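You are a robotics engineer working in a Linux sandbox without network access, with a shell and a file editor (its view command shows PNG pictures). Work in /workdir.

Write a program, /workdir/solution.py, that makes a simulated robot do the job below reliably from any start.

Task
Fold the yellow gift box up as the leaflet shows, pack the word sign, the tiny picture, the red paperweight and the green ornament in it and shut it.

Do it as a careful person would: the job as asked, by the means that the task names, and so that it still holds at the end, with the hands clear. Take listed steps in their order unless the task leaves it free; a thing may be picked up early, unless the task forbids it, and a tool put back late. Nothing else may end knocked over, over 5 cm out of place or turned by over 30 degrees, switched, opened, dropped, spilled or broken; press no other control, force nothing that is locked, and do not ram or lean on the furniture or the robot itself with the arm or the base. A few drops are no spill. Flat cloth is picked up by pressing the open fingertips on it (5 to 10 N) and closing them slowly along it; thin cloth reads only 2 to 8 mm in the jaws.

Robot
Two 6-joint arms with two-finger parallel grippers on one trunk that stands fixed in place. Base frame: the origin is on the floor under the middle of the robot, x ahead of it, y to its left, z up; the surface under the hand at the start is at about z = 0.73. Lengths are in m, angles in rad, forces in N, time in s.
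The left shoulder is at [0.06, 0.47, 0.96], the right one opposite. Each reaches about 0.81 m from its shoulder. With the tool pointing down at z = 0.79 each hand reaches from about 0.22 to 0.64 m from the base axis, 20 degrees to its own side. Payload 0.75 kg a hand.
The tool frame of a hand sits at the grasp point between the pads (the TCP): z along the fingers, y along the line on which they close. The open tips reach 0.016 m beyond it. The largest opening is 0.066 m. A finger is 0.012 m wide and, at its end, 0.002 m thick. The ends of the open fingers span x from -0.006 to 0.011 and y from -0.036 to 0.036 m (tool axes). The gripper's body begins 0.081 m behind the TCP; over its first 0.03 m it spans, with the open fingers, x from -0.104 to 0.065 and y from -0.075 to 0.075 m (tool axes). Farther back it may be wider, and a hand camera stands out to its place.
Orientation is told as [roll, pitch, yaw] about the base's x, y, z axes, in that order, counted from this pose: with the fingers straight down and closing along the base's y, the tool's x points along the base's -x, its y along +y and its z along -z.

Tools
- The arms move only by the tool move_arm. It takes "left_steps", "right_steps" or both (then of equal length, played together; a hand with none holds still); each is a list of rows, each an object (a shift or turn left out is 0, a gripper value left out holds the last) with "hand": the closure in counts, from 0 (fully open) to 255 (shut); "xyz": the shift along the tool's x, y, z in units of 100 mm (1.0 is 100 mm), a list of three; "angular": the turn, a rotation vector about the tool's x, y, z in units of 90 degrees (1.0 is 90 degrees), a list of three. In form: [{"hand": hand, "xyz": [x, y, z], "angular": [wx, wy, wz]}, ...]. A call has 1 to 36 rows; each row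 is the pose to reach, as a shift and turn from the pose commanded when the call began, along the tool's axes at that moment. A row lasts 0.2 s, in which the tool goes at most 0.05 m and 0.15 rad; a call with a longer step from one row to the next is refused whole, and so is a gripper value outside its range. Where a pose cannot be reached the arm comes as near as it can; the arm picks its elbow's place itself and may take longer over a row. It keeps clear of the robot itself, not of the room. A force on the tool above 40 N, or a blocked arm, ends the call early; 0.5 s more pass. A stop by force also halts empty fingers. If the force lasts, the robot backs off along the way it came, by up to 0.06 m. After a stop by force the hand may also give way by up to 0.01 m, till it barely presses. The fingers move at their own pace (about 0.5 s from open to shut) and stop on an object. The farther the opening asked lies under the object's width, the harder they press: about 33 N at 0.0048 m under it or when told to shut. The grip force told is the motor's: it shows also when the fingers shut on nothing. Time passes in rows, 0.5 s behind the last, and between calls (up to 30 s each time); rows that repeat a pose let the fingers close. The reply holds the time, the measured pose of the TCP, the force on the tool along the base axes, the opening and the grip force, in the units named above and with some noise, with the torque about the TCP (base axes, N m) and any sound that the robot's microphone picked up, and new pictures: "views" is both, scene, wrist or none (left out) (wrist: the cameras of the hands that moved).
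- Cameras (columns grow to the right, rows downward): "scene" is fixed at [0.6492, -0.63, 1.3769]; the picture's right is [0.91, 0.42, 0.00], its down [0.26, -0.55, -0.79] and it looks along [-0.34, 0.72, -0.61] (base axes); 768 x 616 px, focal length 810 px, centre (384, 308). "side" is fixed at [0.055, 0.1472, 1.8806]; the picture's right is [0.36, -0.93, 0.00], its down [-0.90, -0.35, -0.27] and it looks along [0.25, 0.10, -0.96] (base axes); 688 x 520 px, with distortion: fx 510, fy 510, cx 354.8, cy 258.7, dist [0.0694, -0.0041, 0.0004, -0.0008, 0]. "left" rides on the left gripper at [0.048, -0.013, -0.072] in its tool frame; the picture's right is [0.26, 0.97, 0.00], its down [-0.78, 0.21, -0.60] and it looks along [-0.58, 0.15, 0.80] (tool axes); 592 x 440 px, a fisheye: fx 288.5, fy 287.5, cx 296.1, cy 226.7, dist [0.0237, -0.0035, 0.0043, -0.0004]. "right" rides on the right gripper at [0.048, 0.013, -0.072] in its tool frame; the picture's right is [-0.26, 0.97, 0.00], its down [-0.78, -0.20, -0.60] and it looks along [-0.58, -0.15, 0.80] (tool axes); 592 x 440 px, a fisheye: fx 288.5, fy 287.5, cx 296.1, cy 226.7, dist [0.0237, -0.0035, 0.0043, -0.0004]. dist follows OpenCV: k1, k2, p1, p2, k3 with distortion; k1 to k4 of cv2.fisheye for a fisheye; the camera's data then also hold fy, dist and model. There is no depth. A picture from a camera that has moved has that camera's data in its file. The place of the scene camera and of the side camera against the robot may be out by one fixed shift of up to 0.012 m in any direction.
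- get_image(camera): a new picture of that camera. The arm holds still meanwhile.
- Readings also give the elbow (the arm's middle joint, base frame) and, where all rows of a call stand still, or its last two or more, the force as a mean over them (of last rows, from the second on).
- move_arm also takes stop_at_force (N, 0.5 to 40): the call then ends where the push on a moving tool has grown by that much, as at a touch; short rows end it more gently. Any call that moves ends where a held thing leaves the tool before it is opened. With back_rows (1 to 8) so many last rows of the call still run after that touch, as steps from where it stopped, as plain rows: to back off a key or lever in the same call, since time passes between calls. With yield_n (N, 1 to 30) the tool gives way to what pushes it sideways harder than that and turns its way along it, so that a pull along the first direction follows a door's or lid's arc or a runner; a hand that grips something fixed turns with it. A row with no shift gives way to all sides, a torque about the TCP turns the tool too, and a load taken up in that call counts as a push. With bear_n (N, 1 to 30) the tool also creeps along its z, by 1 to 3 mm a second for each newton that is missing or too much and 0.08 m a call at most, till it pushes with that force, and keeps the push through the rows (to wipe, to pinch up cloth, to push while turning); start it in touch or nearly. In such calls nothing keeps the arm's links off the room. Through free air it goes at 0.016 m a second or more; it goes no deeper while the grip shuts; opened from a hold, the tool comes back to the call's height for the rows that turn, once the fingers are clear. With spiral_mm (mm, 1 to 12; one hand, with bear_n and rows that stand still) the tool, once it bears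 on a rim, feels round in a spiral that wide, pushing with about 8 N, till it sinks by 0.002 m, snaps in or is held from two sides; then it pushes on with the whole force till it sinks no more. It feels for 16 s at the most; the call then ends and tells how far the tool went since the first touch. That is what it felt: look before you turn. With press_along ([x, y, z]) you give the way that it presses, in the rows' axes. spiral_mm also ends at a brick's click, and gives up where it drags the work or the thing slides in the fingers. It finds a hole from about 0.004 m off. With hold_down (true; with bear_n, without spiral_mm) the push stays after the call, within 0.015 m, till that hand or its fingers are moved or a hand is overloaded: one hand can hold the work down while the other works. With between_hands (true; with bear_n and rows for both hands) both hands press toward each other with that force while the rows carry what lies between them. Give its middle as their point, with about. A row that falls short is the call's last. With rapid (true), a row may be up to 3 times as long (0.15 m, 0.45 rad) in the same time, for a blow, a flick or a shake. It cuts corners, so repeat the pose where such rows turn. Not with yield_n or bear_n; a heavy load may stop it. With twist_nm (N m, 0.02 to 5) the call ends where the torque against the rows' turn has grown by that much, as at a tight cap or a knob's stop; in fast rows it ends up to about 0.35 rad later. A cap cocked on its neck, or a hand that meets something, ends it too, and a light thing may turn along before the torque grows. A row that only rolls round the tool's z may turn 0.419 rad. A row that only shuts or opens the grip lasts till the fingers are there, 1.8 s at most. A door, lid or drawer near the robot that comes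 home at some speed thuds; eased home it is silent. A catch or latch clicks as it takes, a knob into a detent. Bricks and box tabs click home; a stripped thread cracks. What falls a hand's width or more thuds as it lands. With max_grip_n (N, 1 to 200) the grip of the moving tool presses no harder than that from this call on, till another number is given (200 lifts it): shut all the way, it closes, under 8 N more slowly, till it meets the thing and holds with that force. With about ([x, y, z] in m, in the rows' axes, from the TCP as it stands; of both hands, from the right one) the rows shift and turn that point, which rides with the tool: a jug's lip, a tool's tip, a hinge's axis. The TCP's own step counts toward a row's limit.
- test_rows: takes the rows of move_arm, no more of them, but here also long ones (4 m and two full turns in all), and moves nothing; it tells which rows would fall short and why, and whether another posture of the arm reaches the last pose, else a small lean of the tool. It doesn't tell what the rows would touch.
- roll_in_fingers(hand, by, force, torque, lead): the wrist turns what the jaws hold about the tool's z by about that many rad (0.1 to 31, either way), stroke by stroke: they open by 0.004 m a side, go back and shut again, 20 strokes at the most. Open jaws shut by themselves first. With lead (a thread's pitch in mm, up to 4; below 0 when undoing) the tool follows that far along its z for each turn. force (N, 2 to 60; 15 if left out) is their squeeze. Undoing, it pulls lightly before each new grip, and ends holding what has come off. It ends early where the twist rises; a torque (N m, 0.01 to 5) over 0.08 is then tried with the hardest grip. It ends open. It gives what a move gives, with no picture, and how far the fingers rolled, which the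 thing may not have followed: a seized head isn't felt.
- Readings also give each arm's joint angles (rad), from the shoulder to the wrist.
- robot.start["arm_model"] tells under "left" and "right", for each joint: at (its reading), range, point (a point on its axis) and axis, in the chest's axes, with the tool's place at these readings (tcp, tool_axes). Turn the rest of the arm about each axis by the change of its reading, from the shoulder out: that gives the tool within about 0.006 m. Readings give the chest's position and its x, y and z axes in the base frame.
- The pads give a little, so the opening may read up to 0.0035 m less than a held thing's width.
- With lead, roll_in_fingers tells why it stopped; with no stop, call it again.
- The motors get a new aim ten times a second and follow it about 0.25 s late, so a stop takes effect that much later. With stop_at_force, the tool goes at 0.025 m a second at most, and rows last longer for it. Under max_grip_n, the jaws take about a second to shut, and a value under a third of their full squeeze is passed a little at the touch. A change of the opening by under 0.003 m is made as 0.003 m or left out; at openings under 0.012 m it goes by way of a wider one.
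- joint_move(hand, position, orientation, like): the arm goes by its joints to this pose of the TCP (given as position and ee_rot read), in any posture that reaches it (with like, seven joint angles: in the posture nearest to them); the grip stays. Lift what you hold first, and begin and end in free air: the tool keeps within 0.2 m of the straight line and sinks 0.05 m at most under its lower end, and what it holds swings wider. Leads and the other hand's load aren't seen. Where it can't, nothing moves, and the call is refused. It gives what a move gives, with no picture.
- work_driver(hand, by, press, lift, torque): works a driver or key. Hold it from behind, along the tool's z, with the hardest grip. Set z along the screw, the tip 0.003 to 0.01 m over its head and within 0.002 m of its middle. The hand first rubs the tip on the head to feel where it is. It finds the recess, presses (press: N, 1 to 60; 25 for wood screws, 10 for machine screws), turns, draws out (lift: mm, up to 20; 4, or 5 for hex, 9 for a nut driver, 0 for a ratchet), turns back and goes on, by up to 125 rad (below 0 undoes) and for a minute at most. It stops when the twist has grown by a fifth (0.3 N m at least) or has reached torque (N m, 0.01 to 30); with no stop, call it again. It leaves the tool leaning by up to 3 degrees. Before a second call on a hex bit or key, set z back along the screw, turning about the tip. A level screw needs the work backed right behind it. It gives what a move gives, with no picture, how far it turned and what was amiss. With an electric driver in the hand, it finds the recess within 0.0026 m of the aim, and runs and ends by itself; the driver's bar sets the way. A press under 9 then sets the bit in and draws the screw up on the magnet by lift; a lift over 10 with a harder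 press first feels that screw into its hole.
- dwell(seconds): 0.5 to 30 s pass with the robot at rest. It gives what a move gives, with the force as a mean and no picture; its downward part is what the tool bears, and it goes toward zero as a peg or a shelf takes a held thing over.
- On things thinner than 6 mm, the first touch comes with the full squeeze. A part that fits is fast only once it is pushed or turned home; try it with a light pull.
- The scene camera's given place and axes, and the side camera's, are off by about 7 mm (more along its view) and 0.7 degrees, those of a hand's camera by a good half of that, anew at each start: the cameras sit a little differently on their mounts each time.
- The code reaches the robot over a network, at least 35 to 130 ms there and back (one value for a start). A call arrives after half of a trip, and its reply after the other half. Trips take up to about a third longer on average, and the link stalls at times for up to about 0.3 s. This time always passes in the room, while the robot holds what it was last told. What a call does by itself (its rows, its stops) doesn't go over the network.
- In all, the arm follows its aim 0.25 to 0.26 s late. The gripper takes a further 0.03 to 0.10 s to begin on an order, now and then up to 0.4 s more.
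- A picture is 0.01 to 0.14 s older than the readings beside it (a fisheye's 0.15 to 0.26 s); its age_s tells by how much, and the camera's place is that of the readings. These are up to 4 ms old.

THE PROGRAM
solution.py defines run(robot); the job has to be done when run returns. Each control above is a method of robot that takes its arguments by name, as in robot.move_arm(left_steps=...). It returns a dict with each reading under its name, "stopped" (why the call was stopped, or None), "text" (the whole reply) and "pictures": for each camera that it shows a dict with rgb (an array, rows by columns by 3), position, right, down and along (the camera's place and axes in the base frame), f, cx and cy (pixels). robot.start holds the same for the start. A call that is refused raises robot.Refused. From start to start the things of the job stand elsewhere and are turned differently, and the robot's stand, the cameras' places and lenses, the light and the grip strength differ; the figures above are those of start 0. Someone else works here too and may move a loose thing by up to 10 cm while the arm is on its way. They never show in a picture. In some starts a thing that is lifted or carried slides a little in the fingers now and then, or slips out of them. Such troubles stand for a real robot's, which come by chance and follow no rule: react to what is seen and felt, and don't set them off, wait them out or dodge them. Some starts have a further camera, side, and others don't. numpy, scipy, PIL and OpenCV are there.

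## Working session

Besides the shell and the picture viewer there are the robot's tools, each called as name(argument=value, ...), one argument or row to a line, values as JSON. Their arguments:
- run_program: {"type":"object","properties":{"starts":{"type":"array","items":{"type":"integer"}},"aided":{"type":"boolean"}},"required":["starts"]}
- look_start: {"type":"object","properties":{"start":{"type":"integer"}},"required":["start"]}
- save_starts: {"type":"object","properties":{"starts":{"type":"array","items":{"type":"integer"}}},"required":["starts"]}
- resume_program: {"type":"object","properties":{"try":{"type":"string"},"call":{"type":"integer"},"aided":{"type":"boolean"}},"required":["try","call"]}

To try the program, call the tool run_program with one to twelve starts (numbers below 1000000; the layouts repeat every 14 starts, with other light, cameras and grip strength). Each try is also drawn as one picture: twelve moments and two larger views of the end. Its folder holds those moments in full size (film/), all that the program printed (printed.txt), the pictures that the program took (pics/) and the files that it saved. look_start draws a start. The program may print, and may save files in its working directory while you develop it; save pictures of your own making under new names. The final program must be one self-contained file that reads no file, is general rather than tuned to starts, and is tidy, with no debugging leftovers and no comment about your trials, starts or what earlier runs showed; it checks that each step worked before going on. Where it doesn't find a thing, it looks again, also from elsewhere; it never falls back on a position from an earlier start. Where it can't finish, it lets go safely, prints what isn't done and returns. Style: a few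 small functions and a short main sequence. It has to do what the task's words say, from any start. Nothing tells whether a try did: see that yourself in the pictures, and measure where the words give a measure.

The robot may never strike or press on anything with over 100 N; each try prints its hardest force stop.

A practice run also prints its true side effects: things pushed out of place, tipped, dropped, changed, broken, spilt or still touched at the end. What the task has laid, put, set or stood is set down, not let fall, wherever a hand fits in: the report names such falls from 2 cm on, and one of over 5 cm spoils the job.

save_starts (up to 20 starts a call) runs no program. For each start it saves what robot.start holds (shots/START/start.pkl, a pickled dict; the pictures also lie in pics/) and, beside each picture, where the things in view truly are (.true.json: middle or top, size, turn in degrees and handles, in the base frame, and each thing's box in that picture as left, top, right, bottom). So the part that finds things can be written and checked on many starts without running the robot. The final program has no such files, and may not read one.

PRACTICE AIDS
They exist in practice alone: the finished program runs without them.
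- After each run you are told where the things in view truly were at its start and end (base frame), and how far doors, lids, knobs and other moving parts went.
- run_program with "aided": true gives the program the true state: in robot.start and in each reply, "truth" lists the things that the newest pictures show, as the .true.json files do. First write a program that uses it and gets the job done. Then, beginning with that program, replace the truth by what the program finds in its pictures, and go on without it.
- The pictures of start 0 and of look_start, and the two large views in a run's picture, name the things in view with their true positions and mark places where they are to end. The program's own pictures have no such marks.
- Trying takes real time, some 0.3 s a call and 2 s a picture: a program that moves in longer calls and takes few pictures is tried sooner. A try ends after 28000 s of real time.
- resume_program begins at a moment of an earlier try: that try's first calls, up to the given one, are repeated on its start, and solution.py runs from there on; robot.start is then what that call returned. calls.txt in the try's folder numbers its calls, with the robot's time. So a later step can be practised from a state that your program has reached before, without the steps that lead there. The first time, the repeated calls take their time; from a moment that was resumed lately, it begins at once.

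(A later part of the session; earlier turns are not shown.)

run_program(
  starts=[0,1,2,5,8,9],
  aided=true,
)

```text
start 0: the program ran to its end; ended at 1127 s after 339 calls; force stops 0; side effects: none; picture: runs/079_start0/film.png
truly, at the start (base frame, m): yellow gift box middle [0.325, 0.118, 0.731], turned -18.0 degrees; word sign middle [0.516, -0.037, 0.75], turned -32.0 degrees; yellow gift box inside top [0.326, 0.119, 0.733], turned -18.0 degrees; tiny picture middle [0.594, -0.103, 0.748], turned -46.0 degrees; red paperweight middle [0.451, -0.113, 0.751], turned -24.0 degrees; green ornament middle [0.526, -0.171, 0.75], turned -58.0 degrees; yellow gift box back wall middle [0.353, 0.204, 0.731], turned to -0.0 degrees (shut 90.0, open 0.0); yellow gift box right side middle [0.425, 0.085, 0.731], turned to 0.0 degrees (shut 90.0, open 0.0); yellow gift box inner wall middle [0.284, -0.012, 0.731], turned to 0.0 degrees (shut 90.0, open 0.0); yellow gift box front wall middle [0.297, 0.032, 0.731], turned to -0.0 degrees (shut 90.0, open 0.0); yellow gift box left side middle [0.225, 0.15, 0.731], turned to 0.0 degrees (shut 90.0, open 0.0); yellow gift box right front ear middle [0.397, -0.002, 0.731], turned to 0.0 degrees (shut 90.0, open 0.0); yellow gift box wall top middle [0.29, 0.01, 0.731], turned to -0.0 degrees (shut 90.0, open 0.0); yellow gift box right back ear middle [0.452, 0.171, 0.731], turned to 0.0 degrees (shut 90.0, open 0.0); yellow gift box left back ear middle [0.253, 0.235, 0.731], turned to 0.0 degrees (shut 90.0, open 0.0); yellow gift box left front ear middle [0.197, 0.063, 0.731], turned to 0.0 degrees (shut 90.0, open 0.0)
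truly, at the end (base frame, m): yellow gift box middle [0.366, 0.129, 0.731], turned -28.0 degrees; word sign middle [0.516, -0.037, 0.75], turned -32.0 degrees; yellow gift box inside top [0.366, 0.13, 0.733], turned -28.0 degrees; tiny picture middle [0.594, -0.103, 0.748], turned -46.0 degrees; red paperweight middle [0.451, -0.113, 0.751], turned -24.0 degrees; green ornament middle [0.526, -0.171, 0.75], turned -58.0 degrees; yellow gift box left back ear middle [0.317, 0.251, 0.75], turned to -39.4 degrees (shut 90.0, open 0.0); yellow gift box left lid wing middle [0.366, 0.331, 0.732], turned to 1.0 degrees (shut 90.0, open 0.0); yellow gift box left side middle [0.29, 0.17, 0.751], turned to 87.7 degrees (shut 90.0, open 0.0); yellow gift box back wall middle [0.409, 0.208, 0.732], turned to 0.0 degrees (shut 90.0, open 0.0); yellow gift box lid middle [0.449, 0.283, 0.732], turned to -0.0 degrees (shut 90.0, open 0.0); yellow gift box left front ear middle [0.235, 0.102, 0.75], turned to -39.4 degrees (shut 90.0, open 0.0); yellow gift box lid flap middle [0.487, 0.354, 0.732], turned to 0.2 degrees (shut 90.0, open 0.0); yellow gift box right back ear middle [0.496, 0.154, 0.748], turned to -40.8 degrees (shut 90.0, open 0.0); yellow gift box right side middle [0.444, 0.087, 0.751], turned to 81.1 degrees (shut 90.0, open 0.0); yellow gift box right lid wing middle [0.534, 0.24, 0.732], turned to 0.9 degrees (shut 90.0, open 0.0)
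truly, parts that move: yellow gift box back wall turns from 90 (shut) to 0 (open) degrees: -0 at the start, -0.3 to 11.3 on the way, 0 at the end; yellow gift box right side turns from 90 (shut) to 0 (open) degrees: 0 at the start, 0 to 158.6 on the way, 81.1 at the end; yellow gift box inner wall turns from 90 (shut) to 0 (open) degrees: 0 at the start, 0 to 0 on the way, -0 at the end; yellow gift box front wall turns from 90 (shut) to 0 (open) degrees: -0 at the start, -0 to 2.9 on the way, 0.1 at the end; yellow gift box left side turns from 90 (shut) to 0 (open) degrees: 0 at the start, -0.1 to 157.9 on the way, 87.7 at the end; yellow gift box right front ear turns from 90 (shut) to 0 (open) degrees: 0 at the start, -72.5 to 0.3 on the way, -38.2 at the end; yellow gift box wall top turns from 90 (shut) to 0 (open) degrees: -0 at the start, -0 to -0 on the way, -0 at the end; yellow gift box right back ear turns from 90 (shut) to 0 (open) degrees: 0 at the start, -72.5 to 0.5 on the way, -40.8 at the end
FAILED Trouble('the crease of the right front ear is not folded')

start 1: the program ran to its end; ended at 605 s after 192 calls; force stops 0; side effects: none; picture: runs/079_start1/film.png
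truly, at the start (base frame, m): yellow gift box middle [0.292, 0.093, 0.731], turned -47.0 degrees; word sign middle [0.559, -0.056, 0.75], turned -60.0 degrees; yellow gift box inside top [0.293, 0.094, 0.733], turned -47.0 degrees; tiny picture middle [0.596, -0.151, 0.748], turned -74.0 degrees; red paperweight middle [0.466, -0.092, 0.751], turned -52.0 degrees; green ornament middle [0.504, -0.179, 0.75], turned -86.0 degrees; yellow gift box back wall middle [0.358, 0.154, 0.731], turned to -0.0 degrees (shut 90.0, open 0.0); yellow gift box right back ear middle [0.429, 0.076, 0.731], turned to 0.0 degrees (shut 90.0, open 0.0); yellow gift box right side middle [0.363, 0.015, 0.731], turned to 0.0 degrees (shut 90.0, open 0.0); yellow gift box left back ear middle [0.287, 0.231, 0.731], turned to 0.0 degrees (shut 90.0, open 0.0); yellow gift box lid middle [0.421, 0.211, 0.731], turned to -0.0 degrees (shut 90.0, open 0.0); yellow gift box left side middle [0.221, 0.17, 0.731], turned to 0.0 degrees (shut 90.0, open 0.0); yellow gift box right front ear middle [0.296, -0.046, 0.731], turned to 0.0 degrees (shut 90.0, open 0.0); yellow gift box front wall middle [0.225, 0.032, 0.731], turned to -0.0 degrees (shut 90.0, open 0.0); yellow gift box right lid wing middle [0.488, 0.143, 0.731], turned to 0.0 degrees (shut 90.0, open 0.0); yellow gift box left lid wing middle [0.358, 0.283, 0.731], turned to 0.0 degrees (shut 90.0, open 0.0)
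truly, at the end (base frame, m): yellow gift box middle [0.293, 0.096, 0.732], turned -47.0 degrees; word sign middle [0.559, -0.056, 0.75], turned -60.0 degrees; yellow gift box inside top [0.294, 0.097, 0.733], turned -47.0 degrees; tiny picture middle [0.596, -0.151, 0.748], turned -74.0 degrees; red paperweight middle [0.466, -0.092, 0.751], turned -52.0 degrees; green ornament middle [0.504, -0.179, 0.75], turned -86.0 degrees; yellow gift box left back ear middle [0.286, 0.234, 0.732], turned to 0.1 degrees (shut 90.0, open 0.0); yellow gift box left lid wing middle [0.357, 0.287, 0.732], turned to -0.0 degrees (shut 90.0, open 0.0); yellow gift box left side middle [0.221, 0.173, 0.732], turned to 1.0 degrees (shut 90.0, open 0.0); yellow gift box lid middle [0.42, 0.216, 0.732], turned to -0.0 degrees (shut 90.0, open 0.0); yellow gift box back wall middle [0.358, 0.158, 0.732], turned to 0.0 degrees (shut 90.0, open 0.0); yellow gift box lid flap middle [0.479, 0.271, 0.732], turned to -0.0 degrees (shut 90.0, open 0.0); yellow gift box left front ear middle [0.154, 0.11, 0.732], turned to 0.2 degrees (shut 90.0, open 0.0); yellow gift box right lid wing middle [0.488, 0.148, 0.732], turned to 0.8 degrees (shut 90.0, open 0.0); yellow gift box right back ear middle [0.43, 0.081, 0.732], turned to 1.1 degrees (shut 90.0, open 0.0); yellow gift box right front ear middle [0.298, -0.043, 0.732], turned to 0.2 degrees (shut 90.0, open 0.0)
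truly, parts that move: yellow gift box back wall turns from 90 (shut) to 0 (open) degrees: -0 at the start, -0 to 0.2 on the way, 0 at the end; yellow gift box right back ear turns from 90 (shut) to 0 (open) degrees: 0 at the start, 0 to 1.1 on the way, 1.1 at the end; yellow gift box right side turns from 90 (shut) to 0 (open) degrees: 0 at the start, 0 to 0 on the way, -0 at the end; yellow gift box left back ear turns from 90 (shut) to 0 (open) degrees: 0 at the start, 0 to 0.2 on the way, 0.1 at the end; yellow gift box lid turns from 90 (shut) to 0 (open) degrees: -0 at the start, -0.2 to 0.3 on the way, -0 at the end; yellow gift box left side turns from 90 (shut) to 0 (open) degrees: 0 at the start, -0.2 to 1.1 on the way, 1 at the end; yellow gift box right front ear turns from 90 (shut) to 0 (open) degrees: 0 at the start, 0 to 0.2 on the way, 0.2 at the end; yellow gift box front wall turns from 90 (shut) to 0 (open) degrees: -0 at the start, -0 to 0.3 on the way, 0.2 at the end
FAILED Trouble('the crease of the right side is not folded')

start 2: the program ran to its end; ended at 2770 s after 888 calls; force stops 3, the hardest at 40 N; side effects: none; picture: runs/079_start2/film.png
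truly, at the start (base frame, m): yellow gift box middle [0.311, 0.103, 0.731], turned -35.0 degrees; word sign middle [0.566, -0.016, 0.75], turned -58.0 degrees; yellow gift box inside top [0.312, 0.104, 0.733], turned -35.0 degrees; tiny picture middle [0.607, -0.11, 0.748], turned -72.0 degrees; red paperweight middle [0.474, -0.056, 0.751], turned -50.0 degrees; green ornament middle [0.516, -0.141, 0.75], turned -84.0 degrees; yellow gift box back wall middle [0.363, 0.177, 0.731], turned to -0.0 degrees (shut 90.0, open 0.0); yellow gift box lid middle [0.412, 0.246, 0.731], turned to 0.0 degrees (shut 90.0, open 0.0); yellow gift box right back ear middle [0.448, 0.116, 0.731], turned to 0.0 degrees (shut 90.0, open 0.0); yellow gift box right lid wing middle [0.491, 0.193, 0.731], turned to 0.0 degrees (shut 90.0, open 0.0); yellow gift box left back ear middle [0.277, 0.237, 0.731], turned to 0.0 degrees (shut 90.0, open 0.0); yellow gift box right side middle [0.397, 0.042, 0.731], turned to 0.0 degrees (shut 90.0, open 0.0); yellow gift box left lid wing middle [0.335, 0.303, 0.731], turned to 0.0 degrees (shut 90.0, open 0.0); yellow gift box left side middle [0.225, 0.164, 0.731], turned to 0.0 degrees (shut 90.0, open 0.0); yellow gift box lid flap middle [0.459, 0.312, 0.731], turned to 0.0 degrees (shut 90.0, open 0.0); yellow gift box right front ear middle [0.344, -0.032, 0.731], turned to 0.0 degrees (shut 90.0, open 0.0)
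truly, at the end (base frame, m): yellow gift box middle [0.319, 0.081, 0.731], turned -42.0 degrees; word sign middle [0.288, 0.075, 0.744], turned -41.0 degrees; yellow gift box inside top [0.32, 0.082, 0.733], turned -42.0 degrees; tiny picture middle [0.609, -0.112, 0.748], turned -70.0 degrees; red paperweight middle [0.475, -0.063, 0.751], turned -48.0 degrees; green ornament middle [0.52, -0.146, 0.75], turned -82.0 degrees; gift board middle [0.54, -0.079, 0.734], turned -62.0 degrees; yellow gift box left lid wing middle [0.376, 0.264, 0.759], turned to 93.9 degrees (shut 90.0, open 0.0); yellow gift box left back ear middle [0.316, 0.173, 0.752], turned to 92.1 degrees (shut 90.0, open 0.0); yellow gift box right side middle [0.382, 0.024, 0.751], turned to 91.7 degrees (shut 90.0, open 0.0); yellow gift box lid flap middle [0.48, 0.261, 0.769], turned to 70.9 degrees (shut 90.0, open 0.0); yellow gift box left side middle [0.255, 0.138, 0.751], turned to 87.7 degrees (shut 90.0, open 0.0); yellow gift box lid middle [0.435, 0.211, 0.744], turned to 5.3 degrees (shut 90.0, open 0.0); yellow gift box right back ear middle [0.409, 0.087, 0.75], turned to 95.4 degrees (shut 90.0, open 0.0); yellow gift box right front ear middle [0.32, -0.01, 0.75], turned to 89.5 degrees (shut 90.0, open 0.0); yellow gift box back wall middle [0.379, 0.148, 0.733], turned to 3.5 degrees (shut 90.0, open 0.0)
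truly, parts that move: yellow gift box back wall turns from 90 (shut) to 0 (open) degrees: -0 at the start, -0.6 to 47.1 on the way, 3.5 at the end; yellow gift box lid turns from 90 (shut) to 0 (open) degrees: 0 at the start, -0.3 to 27.9 on the way, 5.3 at the end; yellow gift box right back ear turns from 90 (shut) to 0 (open) degrees: 0 at the start, -70.5 to 161.3 on the way, 95.4 at the end; yellow gift box right lid wing turns from 90 (shut) to 0 (open) degrees: 0 at the start, 0 to 148 on the way, 87.7 at the end; yellow gift box left back ear turns from 90 (shut) to 0 (open) degrees: 0 at the start, -71.1 to 154.6 on the way, 92.1 at the end; yellow gift box right side turns from 90 (shut) to 0 (open) degrees: 0 at the start, 0 to 157.9 on the way, 91.7 at the end; yellow gift box left lid wing turns from 90 (shut) to 0 (open) degrees: 0 at the start, -0.1 to 157.6 on the way, 93.9 at the end; yellow gift box left side turns from 90 (shut) to 0 (open) degrees: 0 at the start, -0.1 to 158.1 on the way, 87.7 at the end
left front ear: a hand was stopped by force; trying again
left front ear: a hand was stopped by force; trying again
front: a hand was stopped by force; trying again
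FAILED Trouble('no hand can take the tiny picture to the box')

start 5: the program ran to its end; ended at 2592 s after 872 calls; force stops 2, the hardest at 44 N; side effects: none; picture: runs/079_start5/film.png
truly, at the start (base frame, m): yellow gift box middle [0.329, -0.023, 0.731], turned -89.0 degrees; word sign middle [0.449, -0.223, 0.75], turned -79.0 degrees; yellow gift box inside top [0.331, -0.023, 0.733], turned -89.0 degrees; tiny picture middle [0.452, -0.325, 0.748], turned -93.0 degrees; red paperweight middle [0.349, -0.226, 0.751], turned -71.0 degrees; green ornament middle [0.357, -0.321, 0.75], turned -105.0 degrees; yellow gift box back wall middle [0.419, -0.021, 0.731], turned to -0.0 degrees (shut 90.0, open 0.0); yellow gift box left side middle [0.326, 0.082, 0.731], turned to 0.0 degrees (shut 90.0, open 0.0); yellow gift box left back ear middle [0.416, 0.084, 0.731], turned to 0.0 degrees (shut 90.0, open 0.0); yellow gift box front wall middle [0.239, -0.026, 0.731], turned to -0.0 degrees (shut 90.0, open 0.0); yellow gift box left front ear middle [0.235, 0.079, 0.731], turned to 0.0 degrees (shut 90.0, open 0.0); yellow gift box right side middle [0.332, -0.128, 0.731], turned to 0.0 degrees (shut 90.0, open 0.0); yellow gift box wall top middle [0.216, -0.026, 0.731], turned to -0.0 degrees (shut 90.0, open 0.0); yellow gift box right back ear middle [0.421, -0.126, 0.731], turned to 0.0 degrees (shut 90.0, open 0.0); yellow gift box lid middle [0.504, -0.019, 0.731], turned to -0.0 degrees (shut 90.0, open 0.0); yellow gift box inner wall middle [0.193, -0.027, 0.731], turned to -0.0 degrees (shut 90.0, open 0.0)
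truly, at the end (base frame, m): yellow gift box middle [0.316, 0.082, 0.731], turned -42.0 degrees; word sign middle [0.279, 0.068, 0.744], turned -42.0 degrees; yellow gift box inside top [0.317, 0.083, 0.733], turned -42.0 degrees; tiny picture middle [0.319, 0.116, 0.742], turned 138.0 degrees; red paperweight middle [0.337, 0.032, 0.745], turned 50.0 degrees; green ornament middle [0.364, 0.081, 0.744], turned 14.0 degrees; yellow gift box left lid wing middle [0.373, 0.263, 0.766], turned to 97.8 degrees (shut 90.0, open 0.0); yellow gift box left back ear middle [0.312, 0.172, 0.751], turned to 99.3 degrees (shut 90.0, open 0.0); gift board middle [0.402, -0.267, 0.734], turned -85.0 degrees; yellow gift box lid flap middle [0.476, 0.258, 0.782], turned to 71.7 degrees (shut 90.0, open 0.0); yellow gift box lid middle [0.432, 0.21, 0.752], turned to 5.0 degrees (shut 90.0, open 0.0); yellow gift box left side middle [0.252, 0.14, 0.751], turned to 89.4 degrees (shut 90.0, open 0.0); yellow gift box back wall middle [0.376, 0.149, 0.734], turned to 8.1 degrees (shut 90.0, open 0.0); yellow gift box right lid wing middle [0.489, 0.157, 0.766], turned to 103.1 degrees (shut 90.0, open 0.0); yellow gift box right back ear middle [0.409, 0.09, 0.751], turned to 86.5 degrees (shut 90.0, open 0.0); yellow gift box left front ear middle [0.225, 0.074, 0.751], turned to 89.5 degrees (shut 90.0, open 0.0)
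truly, parts that move: yellow gift box back wall turns from 90 (shut) to 0 (open) degrees: -0 at the start, -0.5 to 47.1 on the way, 8.1 at the end; yellow gift box left side turns from 90 (shut) to 0 (open) degrees: 0 at the start, -0.6 to 159.1 on the way, 89.4 at the end; yellow gift box left back ear turns from 90 (shut) to 0 (open) degrees: 0 at the start, -74.3 to 166.8 on the way, 99.3 at the end; yellow gift box front wall turns from 90 (shut) to 0 (open) degrees: -0 at the start, -0 to 91.7 on the way, 89.4 at the end; yellow gift box left front ear turns from 90 (shut) to 0 (open) degrees: 0 at the start, -74.4 to 142.5 on the way, 89.5 at the end; yellow gift box right side turns from 90 (shut) to 0 (open) degrees: 0 at the start, 0 to 158.7 on the way, 89.9 at the end; yellow gift box wall top turns from 90 (shut) to 0 (open) degrees: -0 at the start, -5.4 to 97.7 on the way, 78.8 at the end; yellow gift box right back ear turns from 90 (shut) to 0 (open) degrees: 0 at the start, -72.8 to 161.3 on the way, 86.5 at the end
left back ear: a hand was stopped by force; trying again
lid: a hand was stopped by force; trying again
FAILED Trouble('the crease of the lid is not folded')

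start 8: the program ran to its end; ended at 2231 s after 755 calls; force stops 2, the hardest at 46 N; side effects: none; picture: runs/079_start8/film.png
truly, at the start (base frame, m): yellow gift box middle [0.382, 0.159, 0.731], turned -84.0 degrees; word sign middle [0.541, -0.05, 0.75], turned -53.0 degrees; yellow gift box inside top [0.384, 0.159, 0.733], turned -84.0 degrees; tiny picture middle [0.589, -0.14, 0.748], turned -67.0 degrees; red paperweight middle [0.453, -0.096, 0.751], turned -45.0 degrees; green ornament middle [0.501, -0.178, 0.75], turned -79.0 degrees; yellow gift box left side middle [0.371, 0.264, 0.731], turned to 0.0 degrees (shut 90.0, open 0.0); yellow gift box front wall middle [0.292, 0.149, 0.731], turned to -0.0 degrees (shut 90.0, open 0.0); yellow gift box left front ear middle [0.28, 0.254, 0.731], turned to 0.0 degrees (shut 90.0, open 0.0); yellow gift box wall top middle [0.27, 0.147, 0.731], turned to -0.0 degrees (shut 90.0, open 0.0); yellow gift box back wall middle [0.472, 0.169, 0.731], turned to -0.0 degrees (shut 90.0, open 0.0); yellow gift box left back ear middle [0.46, 0.273, 0.731], turned to 0.0 degrees (shut 90.0, open 0.0); yellow gift box inner wall middle [0.247, 0.145, 0.731], turned to 0.0 degrees (shut 90.0, open 0.0); yellow gift box right side middle [0.393, 0.055, 0.731], turned to 0.0 degrees (shut 90.0, open 0.0); yellow gift box right front ear middle [0.302, 0.045, 0.731], turned to 0.0 degrees (shut 90.0, open 0.0); yellow gift box right back ear middle [0.482, 0.065, 0.731], turned to 0.0 degrees (shut 90.0, open 0.0)
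truly, at the end (base frame, m): yellow gift box middle [0.353, 0.086, 0.731], turned -24.0 degrees; word sign middle [0.541, -0.05, 0.75], turned -53.0 degrees; yellow gift box inside top [0.354, 0.088, 0.733], turned -24.0 degrees; tiny picture middle [0.589, -0.14, 0.748], turned -67.0 degrees; red paperweight middle [0.453, -0.096, 0.751], turned -45.0 degrees; green ornament middle [0.501, -0.178, 0.75], turned -79.0 degrees; yellow gift box left lid wing middle [0.337, 0.287, 0.732], turned to 1.2 degrees (shut 90.0, open 0.0); yellow gift box left back ear middle [0.32, 0.171, 0.752], turned to 97.1 degrees (shut 90.0, open 0.0); yellow gift box lid middle [0.423, 0.247, 0.732], turned to -0.3 degrees (shut 90.0, open 0.0); yellow gift box lid flap middle [0.455, 0.321, 0.732], turned to 0.0 degrees (shut 90.0, open 0.0); yellow gift box left side middle [0.274, 0.121, 0.751], turned to 87.8 degrees (shut 90.0, open 0.0); yellow gift box back wall middle [0.389, 0.169, 0.732], turned to 0.2 degrees (shut 90.0, open 0.0); yellow gift box right back ear middle [0.438, 0.122, 0.752], turned to 91.2 degrees (shut 90.0, open 0.0); yellow gift box right lid wing middle [0.512, 0.211, 0.732], turned to 0.6 degrees (shut 90.0, open 0.0); yellow gift box left front ear middle [0.269, 0.049, 0.752], turned to 88.5 degrees (shut 90.0, open 0.0); yellow gift box inner wall middle [0.321, 0.012, 0.781], turned to 68.2 degrees (shut 90.0, open 0.0)
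truly, parts that move: yellow gift box left side turns from 90 (shut) to 0 (open) degrees: 0 at the start, -1.4 to 159 on the way, 87.8 at the end; yellow gift box front wall turns from 90 (shut) to 0 (open) degrees: -0 at the start, -0.1 to 91 on the way, 52.7 at the end; yellow gift box left front ear turns from 90 (shut) to 0 (open) degrees: 0 at the start, -85.6 to 148.2 on the way, 88.5 at the end; yellow gift box wall top turns from 90 (shut) to 0 (open) degrees: -0 at the start, -0 to 75.5 on the way, 22.7 at the end; yellow gift box back wall turns from 90 (shut) to 0 (open) degrees: -0 at the start, -0.3 to 12.5 on the way, 0.2 at the end; yellow gift box left back ear turns from 90 (shut) to 0 (open) degrees: 0 at the start, -74 to 162.8 on the way, 97.1 at the end; yellow gift box inner wall turns from 90 (shut) to 0 (open) degrees: 0 at the start, 0 to 116.3 on the way, 68.2 at the end; yellow gift box right side turns from 90 (shut) to 0 (open) degrees: 0 at the start, -0.1 to 158.2 on the way, 88.1 at the end
left back ear: a hand was stopped by force; trying again
left front ear: a hand was stopped by force; trying again
FAILED Trouble('the crease of the front is not folded')

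start 9: the program ran to its end; ended at 1812 s after 565 calls; force stops 2, the hardest at 40 N; side effects: none; picture: runs/079_start9/film.png
truly, at the start (base frame, m): yellow gift box middle [0.392, 0.174, 0.731], turned -21.0 degrees; word sign middle [0.552, -0.026, 0.75], turned -42.0 degrees; yellow gift box inside top [0.393, 0.176, 0.733], turned -21.0 degrees; tiny picture middle [0.616, -0.106, 0.748], turned -56.0 degrees; red paperweight middle [0.474, -0.089, 0.751], turned -34.0 degrees; green ornament middle [0.537, -0.16, 0.75], turned -68.0 degrees; yellow gift box left front ear middle [0.262, 0.126, 0.731], turned to 0.0 degrees (shut 90.0, open 0.0); yellow gift box front wall middle [0.36, 0.09, 0.731], turned to -0.0 degrees (shut 90.0, open 0.0); yellow gift box left side middle [0.294, 0.212, 0.731], turned to 0.0 degrees (shut 90.0, open 0.0); yellow gift box wall top middle [0.352, 0.069, 0.731], turned to -0.0 degrees (shut 90.0, open 0.0); yellow gift box inner wall middle [0.344, 0.048, 0.731], turned to 0.0 degrees (shut 90.0, open 0.0); yellow gift box left back ear middle [0.326, 0.295, 0.731], turned to 0.0 degrees (shut 90.0, open 0.0); yellow gift box back wall middle [0.424, 0.259, 0.731], turned to -0.0 degrees (shut 90.0, open 0.0); yellow gift box right front ear middle [0.458, 0.052, 0.731], turned to 0.0 degrees (shut 90.0, open 0.0); yellow gift box right side middle [0.491, 0.137, 0.731], turned to 0.0 degrees (shut 90.0, open 0.0); gift board middle [0.541, -0.089, 0.734], turned -48.0 degrees
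truly, at the end (base frame, m): yellow gift box middle [0.419, 0.17, 0.732], turned -24.0 degrees; word sign middle [0.552, -0.026, 0.75], turned -42.0 degrees; yellow gift box inside top [0.42, 0.172, 0.733], turned -24.0 degrees; tiny picture middle [0.616, -0.106, 0.748], turned -56.0 degrees; red paperweight middle [0.474, -0.089, 0.751], turned -34.0 degrees; green ornament middle [0.537, -0.16, 0.75], turned -68.0 degrees; yellow gift box left back ear middle [0.387, 0.26, 0.753], turned to 86.0 degrees (shut 90.0, open 0.0); yellow gift box left side middle [0.339, 0.206, 0.751], turned to 82.9 degrees (shut 90.0, open 0.0); yellow gift box left lid wing middle [0.405, 0.371, 0.732], turned to 0.9 degrees (shut 90.0, open 0.0); yellow gift box left front ear middle [0.288, 0.139, 0.748], turned to -51.5 degrees (shut 90.0, open 0.0); yellow gift box back wall middle [0.456, 0.252, 0.732], turned to 0.0 degrees (shut 90.0, open 0.0); yellow gift box lid middle [0.491, 0.33, 0.732], turned to -0.1 degrees (shut 90.0, open 0.0); yellow gift box right back ear middle [0.504, 0.203, 0.752], turned to 95.3 degrees (shut 90.0, open 0.0); yellow gift box front wall middle [0.382, 0.088, 0.732], turned to 0.0 degrees (shut 90.0, open 0.0); yellow gift box right side middle [0.498, 0.135, 0.751], turned to 87.9 degrees (shut 90.0, open 0.0); yellow gift box wall top middle [0.373, 0.067, 0.732], turned to 0.5 degrees (shut 90.0, open 0.0)
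truly, parts that move: yellow gift box left front ear turns from 90 (shut) to 0 (open) degrees: 0 at the start, -91.4 to 1.6 on the way, -51.5 at the end; yellow gift box front wall turns from 90 (shut) to 0 (open) degrees: -0 at the start, -0.1 to 3.3 on the way, 0 at the end; yellow gift box left side turns from 90 (shut) to 0 (open) degrees: 0 at the start, -0.1 to 156 on the way, 82.9 at the end; yellow gift box wall top turns from 90 (shut) to 0 (open) degrees: -0 at the start, -0 to 0.6 on the way, 0.5 at the end; yellow gift box inner wall turns from 90 (shut) to 0 (open) degrees: 0 at the start, 0 to 0 on the way, -0 at the end; yellow gift box left back ear turns from 90 (shut) to 0 (open) degrees: 0 at the start, -64.2 to 144.6 on the way, 86 at the end; yellow gift box back wall turns from 90 (shut) to 0 (open) degrees: -0 at the start, -0.4 to 11.1 on the way, 0 at the end; yellow gift box right front ear turns from 90 (shut) to 0 (open) degrees: 0 at the start, -68.6 to 159 on the way, 94.7 at the end
left front ear: a hand was stopped by force; trying again
left front ear: a hand was stopped by force; trying again
FAILED Trouble('the crease of the left front ear is not folded')
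```

```bash
cd /workdir; python3 lg.py 079 0,1,2,5,8,9
```

```text
--- start 0
survey 0.325 0.12 -17.6 (0.325 0.118 -18.0 tilt 0) 1684
survey@30
prise_side RS@30 swivel@30 [ c89] w28l [LS 1/0 RS 11/11 c89]
prise_side LS@100 w26r [LS 19/16 RS 16/15 c89]
fold_side LS@134 w25l held(LS158) [LS 94/94 LFE -39/-40 LBE -39/-40 c90]
fold_side RS@163 w18r held(RS159) [RS 95/95 RFE -4/-41 RBE -42/-41 c89]
fold_ear RFE@194 carry@194 [RFE -4/-41 c79] w27r held() [RS 89/90 RFE -6/-41 c81]
fold_ear RFE@235 w27r held() [RS 84/82 RFE 2/-41 c78]
fold_ear RFE@261 w27r held() [RS 83/81 RFE 2/-38 c79]
fold_ear RFE@287 w27r held() [RS 84/81 RFE 1/-39 c80]
fold_ear RFE@313 w27r held() [RS 82/81 RFE 0/-38 c80] FAILED Trouble('the crease of the right front ear is not folded') [('drive', 96), ('main', 4), ('fold_ears', 1700), ('insist', 1688)]
--- start 1
survey 0.298 0.099 -46.6 (0.292 0.093 -47.0 tilt 0) 1964
survey@30
prise_side RS@30 w19l [LS -0/1 RS 2/-0 c79]
prise_side RS@63 w20l [LS 0/1 RS 2/-0 c79]
prise_side RS@95 w19l [LS 0/1 RS 1/0 c79]
prise_side RS@127 w19l [LS 0/1 RS 2/-0 c79]
prise_side RS@160 w19l [LS 0/1 RS -0/-0 c79] FAILED Trouble('the crease of the right side is not folded') [('drive', 96), ('main', 4), ('fold_sides', 1693), ('insist', 1688)]
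--- start 2
survey 0.308 0.103 -35.5 (0.311 0.103 -35.0 tilt 0) 1793
survey@30
prise_side RS@30 swivel@30 [ c94] w29l [LS -0/1 RS 11/11 c93]
prise_side LS@102 w26r [LS 13/13 RS 16/16 c94]
fold_side RS@134 w26r held(RS158) [RS 94/94 RFE -38/-40 RBE -39/-40 c90]
fold_side LS@163 w25l held(LS158) [LS 94/95 LFE -40/-40 LBE -40/-40 c91]
fold_ear RFE@192 carry@192 [ c80] w27r held(RFE158) [RS 84/82 RFE 94/95 c85]
fold_ear RBE@233 w27l held(RBE161) [RS 83/83 RBE 97/97 c84]
fold_ear LBE@259 w27l held(LBE155) [LS 81/82 LBE 92/92 c89]
fold_ear LFE@285 carry@285 [ c83] w15r >> call 309 stopped in row 19 (right hand): the force on the tool passed its limit at 40 N (the readings are f !!a hand was stopped by force [('fold_ear', 1296), ('bear', 340), ( [LS 85/85 LFE -63/-64 c90]
fold_ear LFE@322 w15r held() [LS 85/85 LFE -64/-64 v3 c91]
fold_ear LFE@351 carry@351 [ c82] w15r held() [LS 85/85 LFE -0/-64 c83]
fold_ear LFE@392 carry@392 [LFE -0/-64 c78] w14r >> call 416 stopped in row 10 (right hand): the force on the tool passed its limit at 40 N (the readings are f !!a hand was stopped by force [('fold_ear', 1296), ('bear', 340), ( [LS 85/85 LFE 32/-64 c81]
fold_ear LFE@429 w21r held() [LS 84/84 LFE 91/-63 c83]
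fold_front front@455 carry@455 [LFE 91/-63 c76] w17r stand_front@475 held(FW93 RFE123) [FW 62/54 WT 0/16 LFE 91/-64 c79] latch_front@492 >> call 510 stopped in row 2 (right hand): the force on the tool passed its limit at 40 N (the readings are fr !!a hand was stopped by force [('latch_front', 1347), ('work', 946) !!a hand was stopped by force [('fold_front', 1369), ('w', 70), ('l [FW 53/54 WT -13/42 IW 76/8 LFE 91/-64 c79]
fold_front front@523 w19r [FW 55/54 WT -13/42 IW 76/8 LFE 91/-64 c77] latch_front@533 [FW 54/54 WT -25/28 IW 68/6 LFE 91/-64 c78]
fold_front front@579 w17r [FW 56/54 WT -25/28 IW 68/6 LFE 91/-64 c73] latch_front@589 >> call 611 heard: click, click [FW 88/89 WT 77/80 IW 104/99 LFE 91/-70 RS 83/92 c80]
raise_lid back@629 carry@629 [LFE 90/-70 c85] w13l [BW 47/47 LID 12/13 LFE 90/-70 c78]
turn_flap LW@672 w13l [BW 46/46 LID 14/12 LFE 90/-72 c79] [BW 45/46 LID 11/12 LFE 90/-70 LW 84/83 c82]
turn_flap RW@702 w10l [BW 44/45 LID 12/12 LFE 90/-72 c77] [BW 45/46 LID 8/9 LFE 90/-70 RW 82/83 c81]
turn_flap tuck@732 w6le [BW 44/44 LID 11/10 LFE 90/-71 c78] [BW 21/21 LID 9/10 TK 72/71 LFE 90/-70 c84]
mash_wing LW@762 w6le [BW 22/22 LID 10/10 LFE 90/-71 c77] [BW 5/5 LID 4/4 LFE 90/-70 LW 94/94 c86]
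mash_wing RW@790 w3le [BW 14/6 LID -1/4 LFE 90/-71 c65] [BW 3/2 LID 4/5 LFE 90/-70 RW 89/88 c84] carry@818 [LFE 90/-70 c80] wnon find_gift word sign 0.36 f9 err(-0 -11) in box (259 83 167) call 835 find_gift tiny picture 0.53 f9 err(-4 -4) in box (346 47 152) call 841 find_gift red paperweight 0.55 f9 err(-4 -3) in box (212 -5 83) call 847 find_gift green ornament 0.52 f9 err(-5 -4) in box (301 -38 53) call 853 find_gift word sign 0.49 f9 err(-3 -4) in box (252 86 166) call 855
move_gift word sign@855 find_gift word sign 0.44 f9 err(-4 -3) in box (244 45 164) call 865
move_gift word sign@865 find_gift word sign 0.48 f3 err(-2 1) in box (-20 -24 179) call 886 find_gift tiny picture 0.50 f9 err(-4 -4) in box (346 47 152) call 888
move_gift tiny picture@888 !!no hand can take the tiny picture to the box [('move_gift', 1532) FAILED Trouble('no hand can take the tiny picture to the box') [('drive', 96), ('main', 4), ('pack', 1568), ('w', 70), ('move_gift', 1532), ('plan_pack', 1506)]
--- start 5
survey 0.326 -0.026 -89.3 (0.329 -0.023 -89.0 tilt 0) 1818
survey@30
prise_side RS@30 w29l [LS -1/-0 RS -1/0 c93]
prise_side RS@63 w29l [LS -1/-0 RS 0/0 c93]
prise_side RS@96 w29l [LS -3/-1 RS -0/0 c93]
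prise_side RS@130 w29l [LS -1/0 RS 11/11 c94]
prise_side LS@165 w24r [LS 12/15 RS 16/16 c93]
fold_side LS@197 w26l held(LS159) [LS 94/95 LFE -42/-42 LBE -42/-42 c91]
fold_side RS@226 w21r held(RS159) [RS 96/95 RFE -41/-41 RBE -42/-41 c88]
fold_ear RFE@257 carry@257 [ c81] w27r held(RFE155) [RS 82/81 RFE 92/92 c86]
fold_ear RBE@298 w27l held(RBE161) [RS 86/86 RBE 98/97 c89]
fold_ear LBE@324 w27l >> call 334 stopped in row 3 (left hand): the force on the tool passed its limit at 44 N (the readings are fro !!a hand was stopped by force [('fold_ear', 1296), ('bear', 340), ( [LS 82/82 LBE -37/-36 c85]
fold_ear LBE@349 w27l held(LBE167) [LS 82/82 LBE 101/100 c87]
fold_ear LFE@375 carry@375 [ c82] w13r held(LFE142) [LS 92/91 LFE 84/85 c88]
fold_front front@416 carry@416 [ c86] w19r stand_front@436 held(FW92 LFE113 RFE113) [FW 60/53 WT 0/13 c80] latch_front@453 >> call 475 heard: click, click [FW 88/89 WT 82/80 IW 73/99 c78]
raise_lid back@493 carry@493 [ c86] w13l [BW 47/47 LID 12/11 c78]
turn_flap LW@537 w19l [BW 47/47 LID 11/11 c78] [BW 45/45 LID 10/11 TK 0/-8 LW 85/84 c81]
turn_flap RW@567 w23l [BW 45/45 LID 11/11 TK 0/-8 c76] [BW 45/44 LID 7/10 TK 0/-8 RW 83/84 c77]
turn_flap tuck@597 w22l [BW 43/44 LID 11/10 TK 0/-8 c77] [BW 21/20 LID 8/9 TK 75/72 c83]
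mash_wing LW@627 w24l [BW 21/20 LID 8/9 c82] [BW 3/5 LID 6/4 LW 99/98 c83]
mash_wing RW@655 w25l [BW 5/6 LID 5/4 c83] [BW 6/5 LID 2/4 RW 103/103 c84] carry@683 [ c72] wnon find_gift word sign 0.38 f9 err(-6 -3) in box (300 -142 142) call 704 find_gift tiny picture 0.43 f9 err(-5 -2) in box (371 -215 128) call 710 find_gift red paperweight 0.38 f9 err(-6 -2) in box (227 -211 60) call 716 find_gift green ornament 0.36 f9 err(-8 -1) in box (295 -277 31) call 726 find_gift word sign 0.40 f9 err(-6 -2) in box (300 -141 142) call 728
move_gift word sign@728 find_gift word sign 0.46 f3 err(2 4) in box (-20 -31 180) call 749 find_gift tiny picture 0.42 f9 err(-4 -2) in box (372 -214 128) call 751
move_gift tiny picture@751 find_gift tiny picture 0.65 f3 err(-1 -0) in box (-21 27 180) call 772 find_gift red paperweight 0.42 f9 err(-6 -2) in box (228 -210 60) call 774
move_gift red paperweight@774 find_gift red paperweight 0.35 f3 err(-3 -1) in box (47 -25 90) call 795 find_gift green ornament 0.36 f9 err(-8 -1) in box (295 -276 31) call 805
move_gift green ornament@805 find_gift green ornament 0.56 f3 err(-2 -1) in box (35 31 45) call 826 find_gift word sign 0.44 f3 err(2 3) in box (-20 -31 180) call 828 find_gift tiny picture 0.65 f3 err(-1 -1) in box (-21 27 180) call 830 find_gift red paperweight 0.34 f3 err(-2 -2) in box (47 -25 90) call 832 find_gift green ornament 0.56 f3 err(-2 -2) in box (35 30 50) call 834 [RBE 98/86 c73]
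shut_lid lid@843 swing_lid@843 w24l [BW 9/8 LID 4/5 RBE 98/86 c83] >> call 858 stopped in row 7 (left hand): the force on the tool passed its limit at 40 N (the readings are fro !!a hand was stopped by force [('swing_lid', 1609), ('go', 332), (' !!a hand was stopped by force [('shut_lid', 1668), ('w', 70), ('swi [BW 6/8 LID 8/5 TK 75/72 RBE 98/86 c83] FAILED Trouble('the crease of the lid is not folded') [('drive', 96), ('main', 4), ('shut', 1717), ('insist', 1688)]
--- start 8
survey 0.379 0.159 -83.6 (0.382 0.159 -84.0 tilt 0) 1792
survey@30
prise_side RS@30 w28l [LS -0/1 RS 1/-0 c91]
prise_side RS@63 w28l [LS -0/0 RS 1/0 c91]
prise_side RS@95 w28l [LS -0/1 RS 7/6 c91]
prise_side RS@129 w28l [LS 0/-0 RS 16/15 c91]
prise_side LS@161 w29r [LS 16/14 RS 21/20 c89]
fold_side LS@191 w26l held(LS159) [LS 95/95 LFE -44/-42 LBE -43/-42 c90]
fold_side RS@220 w24r held(RS158) [RS 94/95 RFE -41/-40 RBE -40/-40 c88]
fold_ear RFE@251 carry@251 [LS 95/88 c78] w27r held(RFE155) [LS 95/88 RS 85/83 RFE 92/93 c80]
fold_ear RBE@294 w26l held(RBE154) [LS 95/88 RS 85/83 RBE 93/92 c81]
fold_ear LBE@320 w27l >> call 330 stopped in row 3 (left hand): the force on the tool passed its limit at 46 N (the readings are fro !!a hand was stopped by force [('fold_ear', 1296), ('bear', 340), ( [LS 82/82 LBE -35/-35 c89]
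fold_ear LBE@344 w27l held(LBE163) [LS 82/82 LBE 99/98 c87]
fold_ear LFE@370 carry@370 [ c81] w16r >> call 394 stopped in row 13 (right hand): the force on the tool passed its limit at 40 N (the readings are f !!a hand was stopped by force [('fold_ear', 1296), ('bear', 340), ( [LS 85/84 LFE -45/-47 c88]
fold_ear LFE@407 w20r held(LFE148) [LS 92/91 LFE 87/88 c88]
fold_front front@433 carry@433 [ c83] w14r stand_front@453 held(FW91) [FW 63/52 WT 0/18 c79] latch_front@470 [FW 54/53 WT 31/37 IW 71/68 c83]
fold_front front@516 carry@516 [ c81] w19r [FW 54/53 c83] latch_front@541 [FW 54/53 WT 21/26 IW 69/68 c83]
fold_front front@587 w19r [FW 53/53 c83] latch_front@597 [FW 54/53 WT 22/26 IW 67/68 c82]
fold_front front@643 w17r [FW 53/53 c82] latch_front@653 [FW 53/53 WT 23/23 IW 65/68 c84]
fold_front front@699 w10r [FW 52/53 c82] latch_front@709 [FW 54/53 WT 11/23 IW 76/68 c84] FAILED Trouble('the crease of the front is not folded') [('drive', 96), ('main', 4), ('fold_front_wall', 1704), ('insist', 1688)]
--- start 9
survey 0.401 0.173 -21.3 (0.392 0.174 -21.0 tilt 0) 2024
survey@30
prise_side RS@30 swivel@30 [ v3 c90] w21l [LS -1/-0 RS 2/0 c89]
prise_side RS@104 w21l [LS -1/-0 RS 1/0 c89]
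prise_side RS@138 w20l [LS -1/0 RS 11/8 c90]
prise_side LS@173 swivel@173 [ c93] w28r [LS 16/16 RS 11/11 c94]
fold_side LS@242 w26l held(LS156) [LS 92/93 LFE -35/-36 LBE -36/-36 c91]
fold_side RS@271 w19r held(RS157) [RS 94/94 RFE -38/-38 RBE -39/-38 c89]
fold_ear RFE@302 carry@302 [ c81] w27r held(RFE159) [RS 83/82 RFE 94/95 c86]
fold_ear RBE@344 w27l held(RBE160) [RS 86/86 RBE 96/96 c90]
fold_ear LBE@370 w27l held(LBE145) [LS 83/83 LBE 87/86 c88]
fold_ear LFE@397 carry@397 [ c84] w15r held() [LS 83/84 LFE -41/-42 c92]
fold_ear LFE@439 w18r >> call 448 stopped in row 12 (right hand): the force on the tool passed its limit at 40 N (the readings are f !!a hand was stopped by force [('fold_ear', 1296), ('bear', 340), ( [LS 83/84 LFE -45/-46 c90]
fold_ear LFE@461 w17r >> call 470 stopped in row 13 (right hand): the force on the tool passed its limit at 40 N (the readings are f !!a hand was stopped by force [('fold_ear', 1296), ('bear', 340), ( [LS 84/84 LFE -49/-50 c92]
fold_ear LFE@483 carry@483 [ c86] w15r held() [LS 83/83 LFE -49/-51 c91]
fold_ear LFE@524 carry@524 [ c85] w18r held() [LS 82/83 LFE -51/-52 c91] FAILED Trouble('the crease of the left front ear is not folded') [('drive', 96), ('main', 4), ('fold_ears', 1700), ('insist', 1688)]
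```

```bash
cd /workdir
tr(){ awk -v a=$2 -v b=$3 '$1+0>=a && $1+0<=b' runs/$1/trace.txt | sed -E 's/ +/ /g; s/\[ /[/g; s/ \]/]/g; s/\. / /g; s/\.\]/]/g'; }; declare -f tr > tr.sh; echo 1; tr 079_start1 38 44;tr 079_start1 71 76; echo 5;  tr 079_start5 38 44; tr 079_start5 138 145; echo 8; tr 079_start8 38 44;  tr 079_start8 103 110; echo 2; tr 079_start2 76 83
```

```text
1
38 l r5 [-132.6 50 -0.9] [-66.9 50.3 6.6] F [-7 2 9] o 66.1 g 0.0 miss [-2.4 0.2 -0.1]
39 l r2 [-132.5 50.1 -0.9] [-66.8 50.6 6.7] F [-6 0 8] o 66.1 g 0.0 miss [-2.3 0.3 -0.3]
40 l r2 [-132.5 50.2 -0.7] [-66.8 50.5 6.9] F [0 -1 -4] o 66.1 g 0.0 miss [-2.3 0.3 -0.5]
41 l r2 [-132.1 50.1 -0.6] [-66.4 50.4 7.1] F [-1 -0 -6] o 66.1 g 0.1 miss [-1.9 0.2 -0.7]
42 l r2 [-131.9 50.1 -0.2] [-66.3 50.5 7.5] F [-0 0 -7] o 66.1 g 0.1 miss [-1.8 0.3 -0.7]
43 l r11 [-123.6 50.8 1.6] [-79.8 50.8 6.4] F [-7 1 14] o 44.1 g 3.6 miss [-4.3 0.7 0.2]
44 l r36 [-74.2 50.2 126.9] [-34.9 50.5 132.4] F [-1 -1 -7] o 39.7 g 0.2 miss [-5.9 0.3 -9.9]
71 l r5 [-129.6 50.3 -0.8] [-64.3 50.2 7.1] F [-1 -0 7] o 65.8 g 0.0 miss [0.3 0.3 0.1]
72 l r2 [-129.6 50.3 -0.7] [-64.3 50.4 7.2] F [-2 1 1] o 65.8 g 0.1 miss [0.3 0.3 0]
73 l r2 [-129.8 50.9 -0.7] [-64.5 50.8 7.2] F [4 0 -5] o 65.8 g 0.1 miss [0.1 0.8 -0.3]
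74 l r2 [-128.9 50.7 0.9] [-63.6 50.7 9.2] F [4 1 -6] o 65.8 g 0.1 miss [0.9 0.7 1]
75 l r11 [-124.4 50.2 -0] [-82.8 50.2 4.3] F [-7 0 7] o 41.8 g 3.6 miss [-6.1 0.2 -1.2]
76 l r36 [-75.7 50 125.8] [-36.1 50.1 131.3] F [0 -1 -6] o 40.0 g 0.1 miss [-7.2 -0 -10.6]
5
38 l r5 [-130.8 -1.4 0.5] [-65.3 -1.4 8.6] F [-8 -5 11] o 66.0 g 0.0 miss [-0.9 -1.4 1.5]
39 l r2 [-130.8 -1.5 0.5] [-65.2 -1.2 8.4] F [-5 -4 8] o 66.0 g 0.0 miss [-0.7 -1.3 1.2]
40 l r2 [-130.8 -1.4 0.6] [-65.3 -1.3 8.5] F [2 2 -0] o 66.0 g 0.1 miss [-0.8 -1.2 0.9]
41 l r2 [-131.5 -1.1 0.7] [-65.9 -1 8.4] F [-1 -0 -5] o 66.0 g 0.0 miss [-1.4 -1 0.5]
42 l r2 [-131.6 -1.1 1] [-66.1 -1 8.6] F [3 3 -4] o 66.0 g 0.0 miss [-1.5 -1 0.4]
43 l r11 [-123.5 3.5 2.1] [-83.3 3.7 6.7] F [-6 -2 3] o 40.5 g 2.0 miss [-6 3.7 0.6]
44 l r36 [-73 -8.2 123.8] [-33.5 -8.9 128.7] F [-11 -5 -0] o 39.8 g 0.1 miss [-4.3 -8.4 -13.2]
138 l r5 [-130.1 -0.5 0.6] [-64.5 -0.8 8.5] F [-6 -5 12] o 66.0 g 0.1 miss [-0 -0.6 1.5]
139 l r2 [-130.1 -0.6 0.6] [-64.5 -0.2 8.5] F [-5 -3 8] o 66.0 g 0.0 miss [-0 -0.3 1.3]
140 l r2 [-130.1 -0.5 0.6] [-64.6 -0 8.7] F [6 3 3] o 66.0 g 0.1 miss [-0.1 -0.2 1]
141 l r2 [-130.6 -0.5 0.7] [-65 -0.2 8.6] F [5 4 -4] o 66.0 g 0.1 miss [-0.5 -0.3 0.6]
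142 l r2 [-130.3 -0.2 0.7] [-64.8 0 8.8] F [7 4 -5] o 66.0 g 0.0 miss [-0.4 -0.1 0.3]
143 l r2 [-130.3 -0.2 0.8] [-64.8 0 8.9] F [7 4 -6] o 66.0 g 0.1 miss [-0.4 -0.1 0]
144 l r2 [-130.3 -0.2 1] [-64.8 0 9.1] F [6 4 -6] o 66.0 g 0.1 miss [-0.4 -0.1 -0.2]
145 l r11 [-124.6 1.4 1.5] [-83.4 1.8 6.1] F [-4 -0 2] o 41.5 g 2.9 miss [-6.6 1.7 -0.8]
8
38 l r5 [-129.9 -0.8 0.1] [-64.4 -0.9 8.2] F [-2 -1 13] o 66.0 g 0.0 miss [0.1 -0.8 1.2]
39 l r2 [-130 -0.7 0.2] [-64.5 -0.3 8.4] F [-2 -3 8] o 66.0 g 0.0 miss [-0.1 -0.5 1.1]
40 l r2 [-130 -0.7 0.3] [-64.5 -0.4 8.3] F [-0 1 1] o 66.0 g 0.1 miss [-0 -0.5 0.7]
41 l r2 [-130 -0.5 0.4] [-64.5 -0.3 8.5] F [-0 1 -5] o 66.0 g 0.1 miss [-0.1 -0.4 0.5]
42 l r2 [-130.3 -0.9 0.6] [-64.8 -0.8 8.6] F [1 1 -6] o 66.0 g 0.0 miss [-0.3 -0.8 0.2]
43 l r11 [-124 4.1 2.1] [-83.2 4.4 7] F [-7 -1 2] o 41.1 g 2.1 miss [-6.4 4.2 0.7]
44 l r36 [-71.8 -5.2 126.6] [-31.7 -5.7 131.9] F [-0 -1 -7] o 40.5 g 0.0 miss [-3 -5.4 -10.2]
103 l r5 [-130.4 -0.1 0.2] [-64.9 -0.1 8.1] F [-1 -2 14] o 66.0 g 0.2 miss [-0.4 -0.1 1.1]
104 l r2 [-130.4 -0 0.2] [-64.9 0.3 8.3] F [-1 -1 10] o 66.0 g 0.0 miss [-0.4 0.1 1]
105 l r2 [-130.5 -0.2 0.2] [-65 0 8.3] F [-1 -0 -1] o 66.0 g 0.1 miss [-0.5 -0.1 0.6]
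106 l r2 [-130 -0.8 0.4] [-64.6 -0.5 8.7] F [1 2 -5] o 66.0 g 0.1 miss [-0.2 -0.6 0.5]
107 l r2 [-130.5 -0.5 0.5] [-65 -0.4 8.7] F [5 5 -6] o 66.0 g 0.1 miss [-0.6 -0.4 0.2]
108 l r2 [-130.6 -0.4 0.6] [-65.1 -0.4 8.8] F [2 2 -4] o 66.0 g 0.1 miss [-0.7 -0.4 -0.1]
109 l r11 [-124.3 1.4 1.4] [-83.5 1.9 6.3] F [-5 -2 4] o 41.1 g 3.2 miss [-6.7 1.7 -0.4]
110 l r36 [-70.1 -5.1 124.2] [-29.9 -5.5 129.7] F [0 0 -7] o 40.5 g 0.0 miss [-1.3 -5.2 -13]
2
76 l r5 [-128.7 0.6 0.7] [-63.2 0.8 9.2] F [0 1 14] o 66.1 g 0.3 miss [1.1 0.6 1.9]
77 l r2 [-128.7 0.6 0.8] [-63.7 0.8 9.1] F [-3 -1 1] o 65.5 g 0.0 miss [0.9 0.7 1.7]
78 l r2 [-129.8 0 0.7] [-64.4 0.3 8.7] F [4 0 -3] o 65.9 g 0.2 miss [0.1 0.1 1.1]
79 l r2 [-130.1 -0.2 0.9] [-64.7 0.1 8.8] F [2 -0 -6] o 65.9 g 0.0 miss [-0.2 -0.1 0.8]
80 l r2 [-130.1 -0.1 1.1] [-64.6 0.2 9] F [2 1 -6] o 65.9 g 0.1 miss [-0.1 0 0.6]
81 l r2 [-130 -0.2 1.1] [-64.5 0.1 9.1] F [4 0 -6] o 65.9 g 0.0 miss [-0 -0 0.3]
82 l r11 [-123.6 0.7 1.5] [-82.8 0.7 5.8] F [-6 -1 7] o 41.0 g 4.2 miss [-5.7 0.7 -0.6]
83 l r36 [-83.2 0.2 124.7] [-42 0.2 129.3] F [-13 -1 1] o 41.4 g 4.8 miss [-13.5 0.1 -12.8]
```

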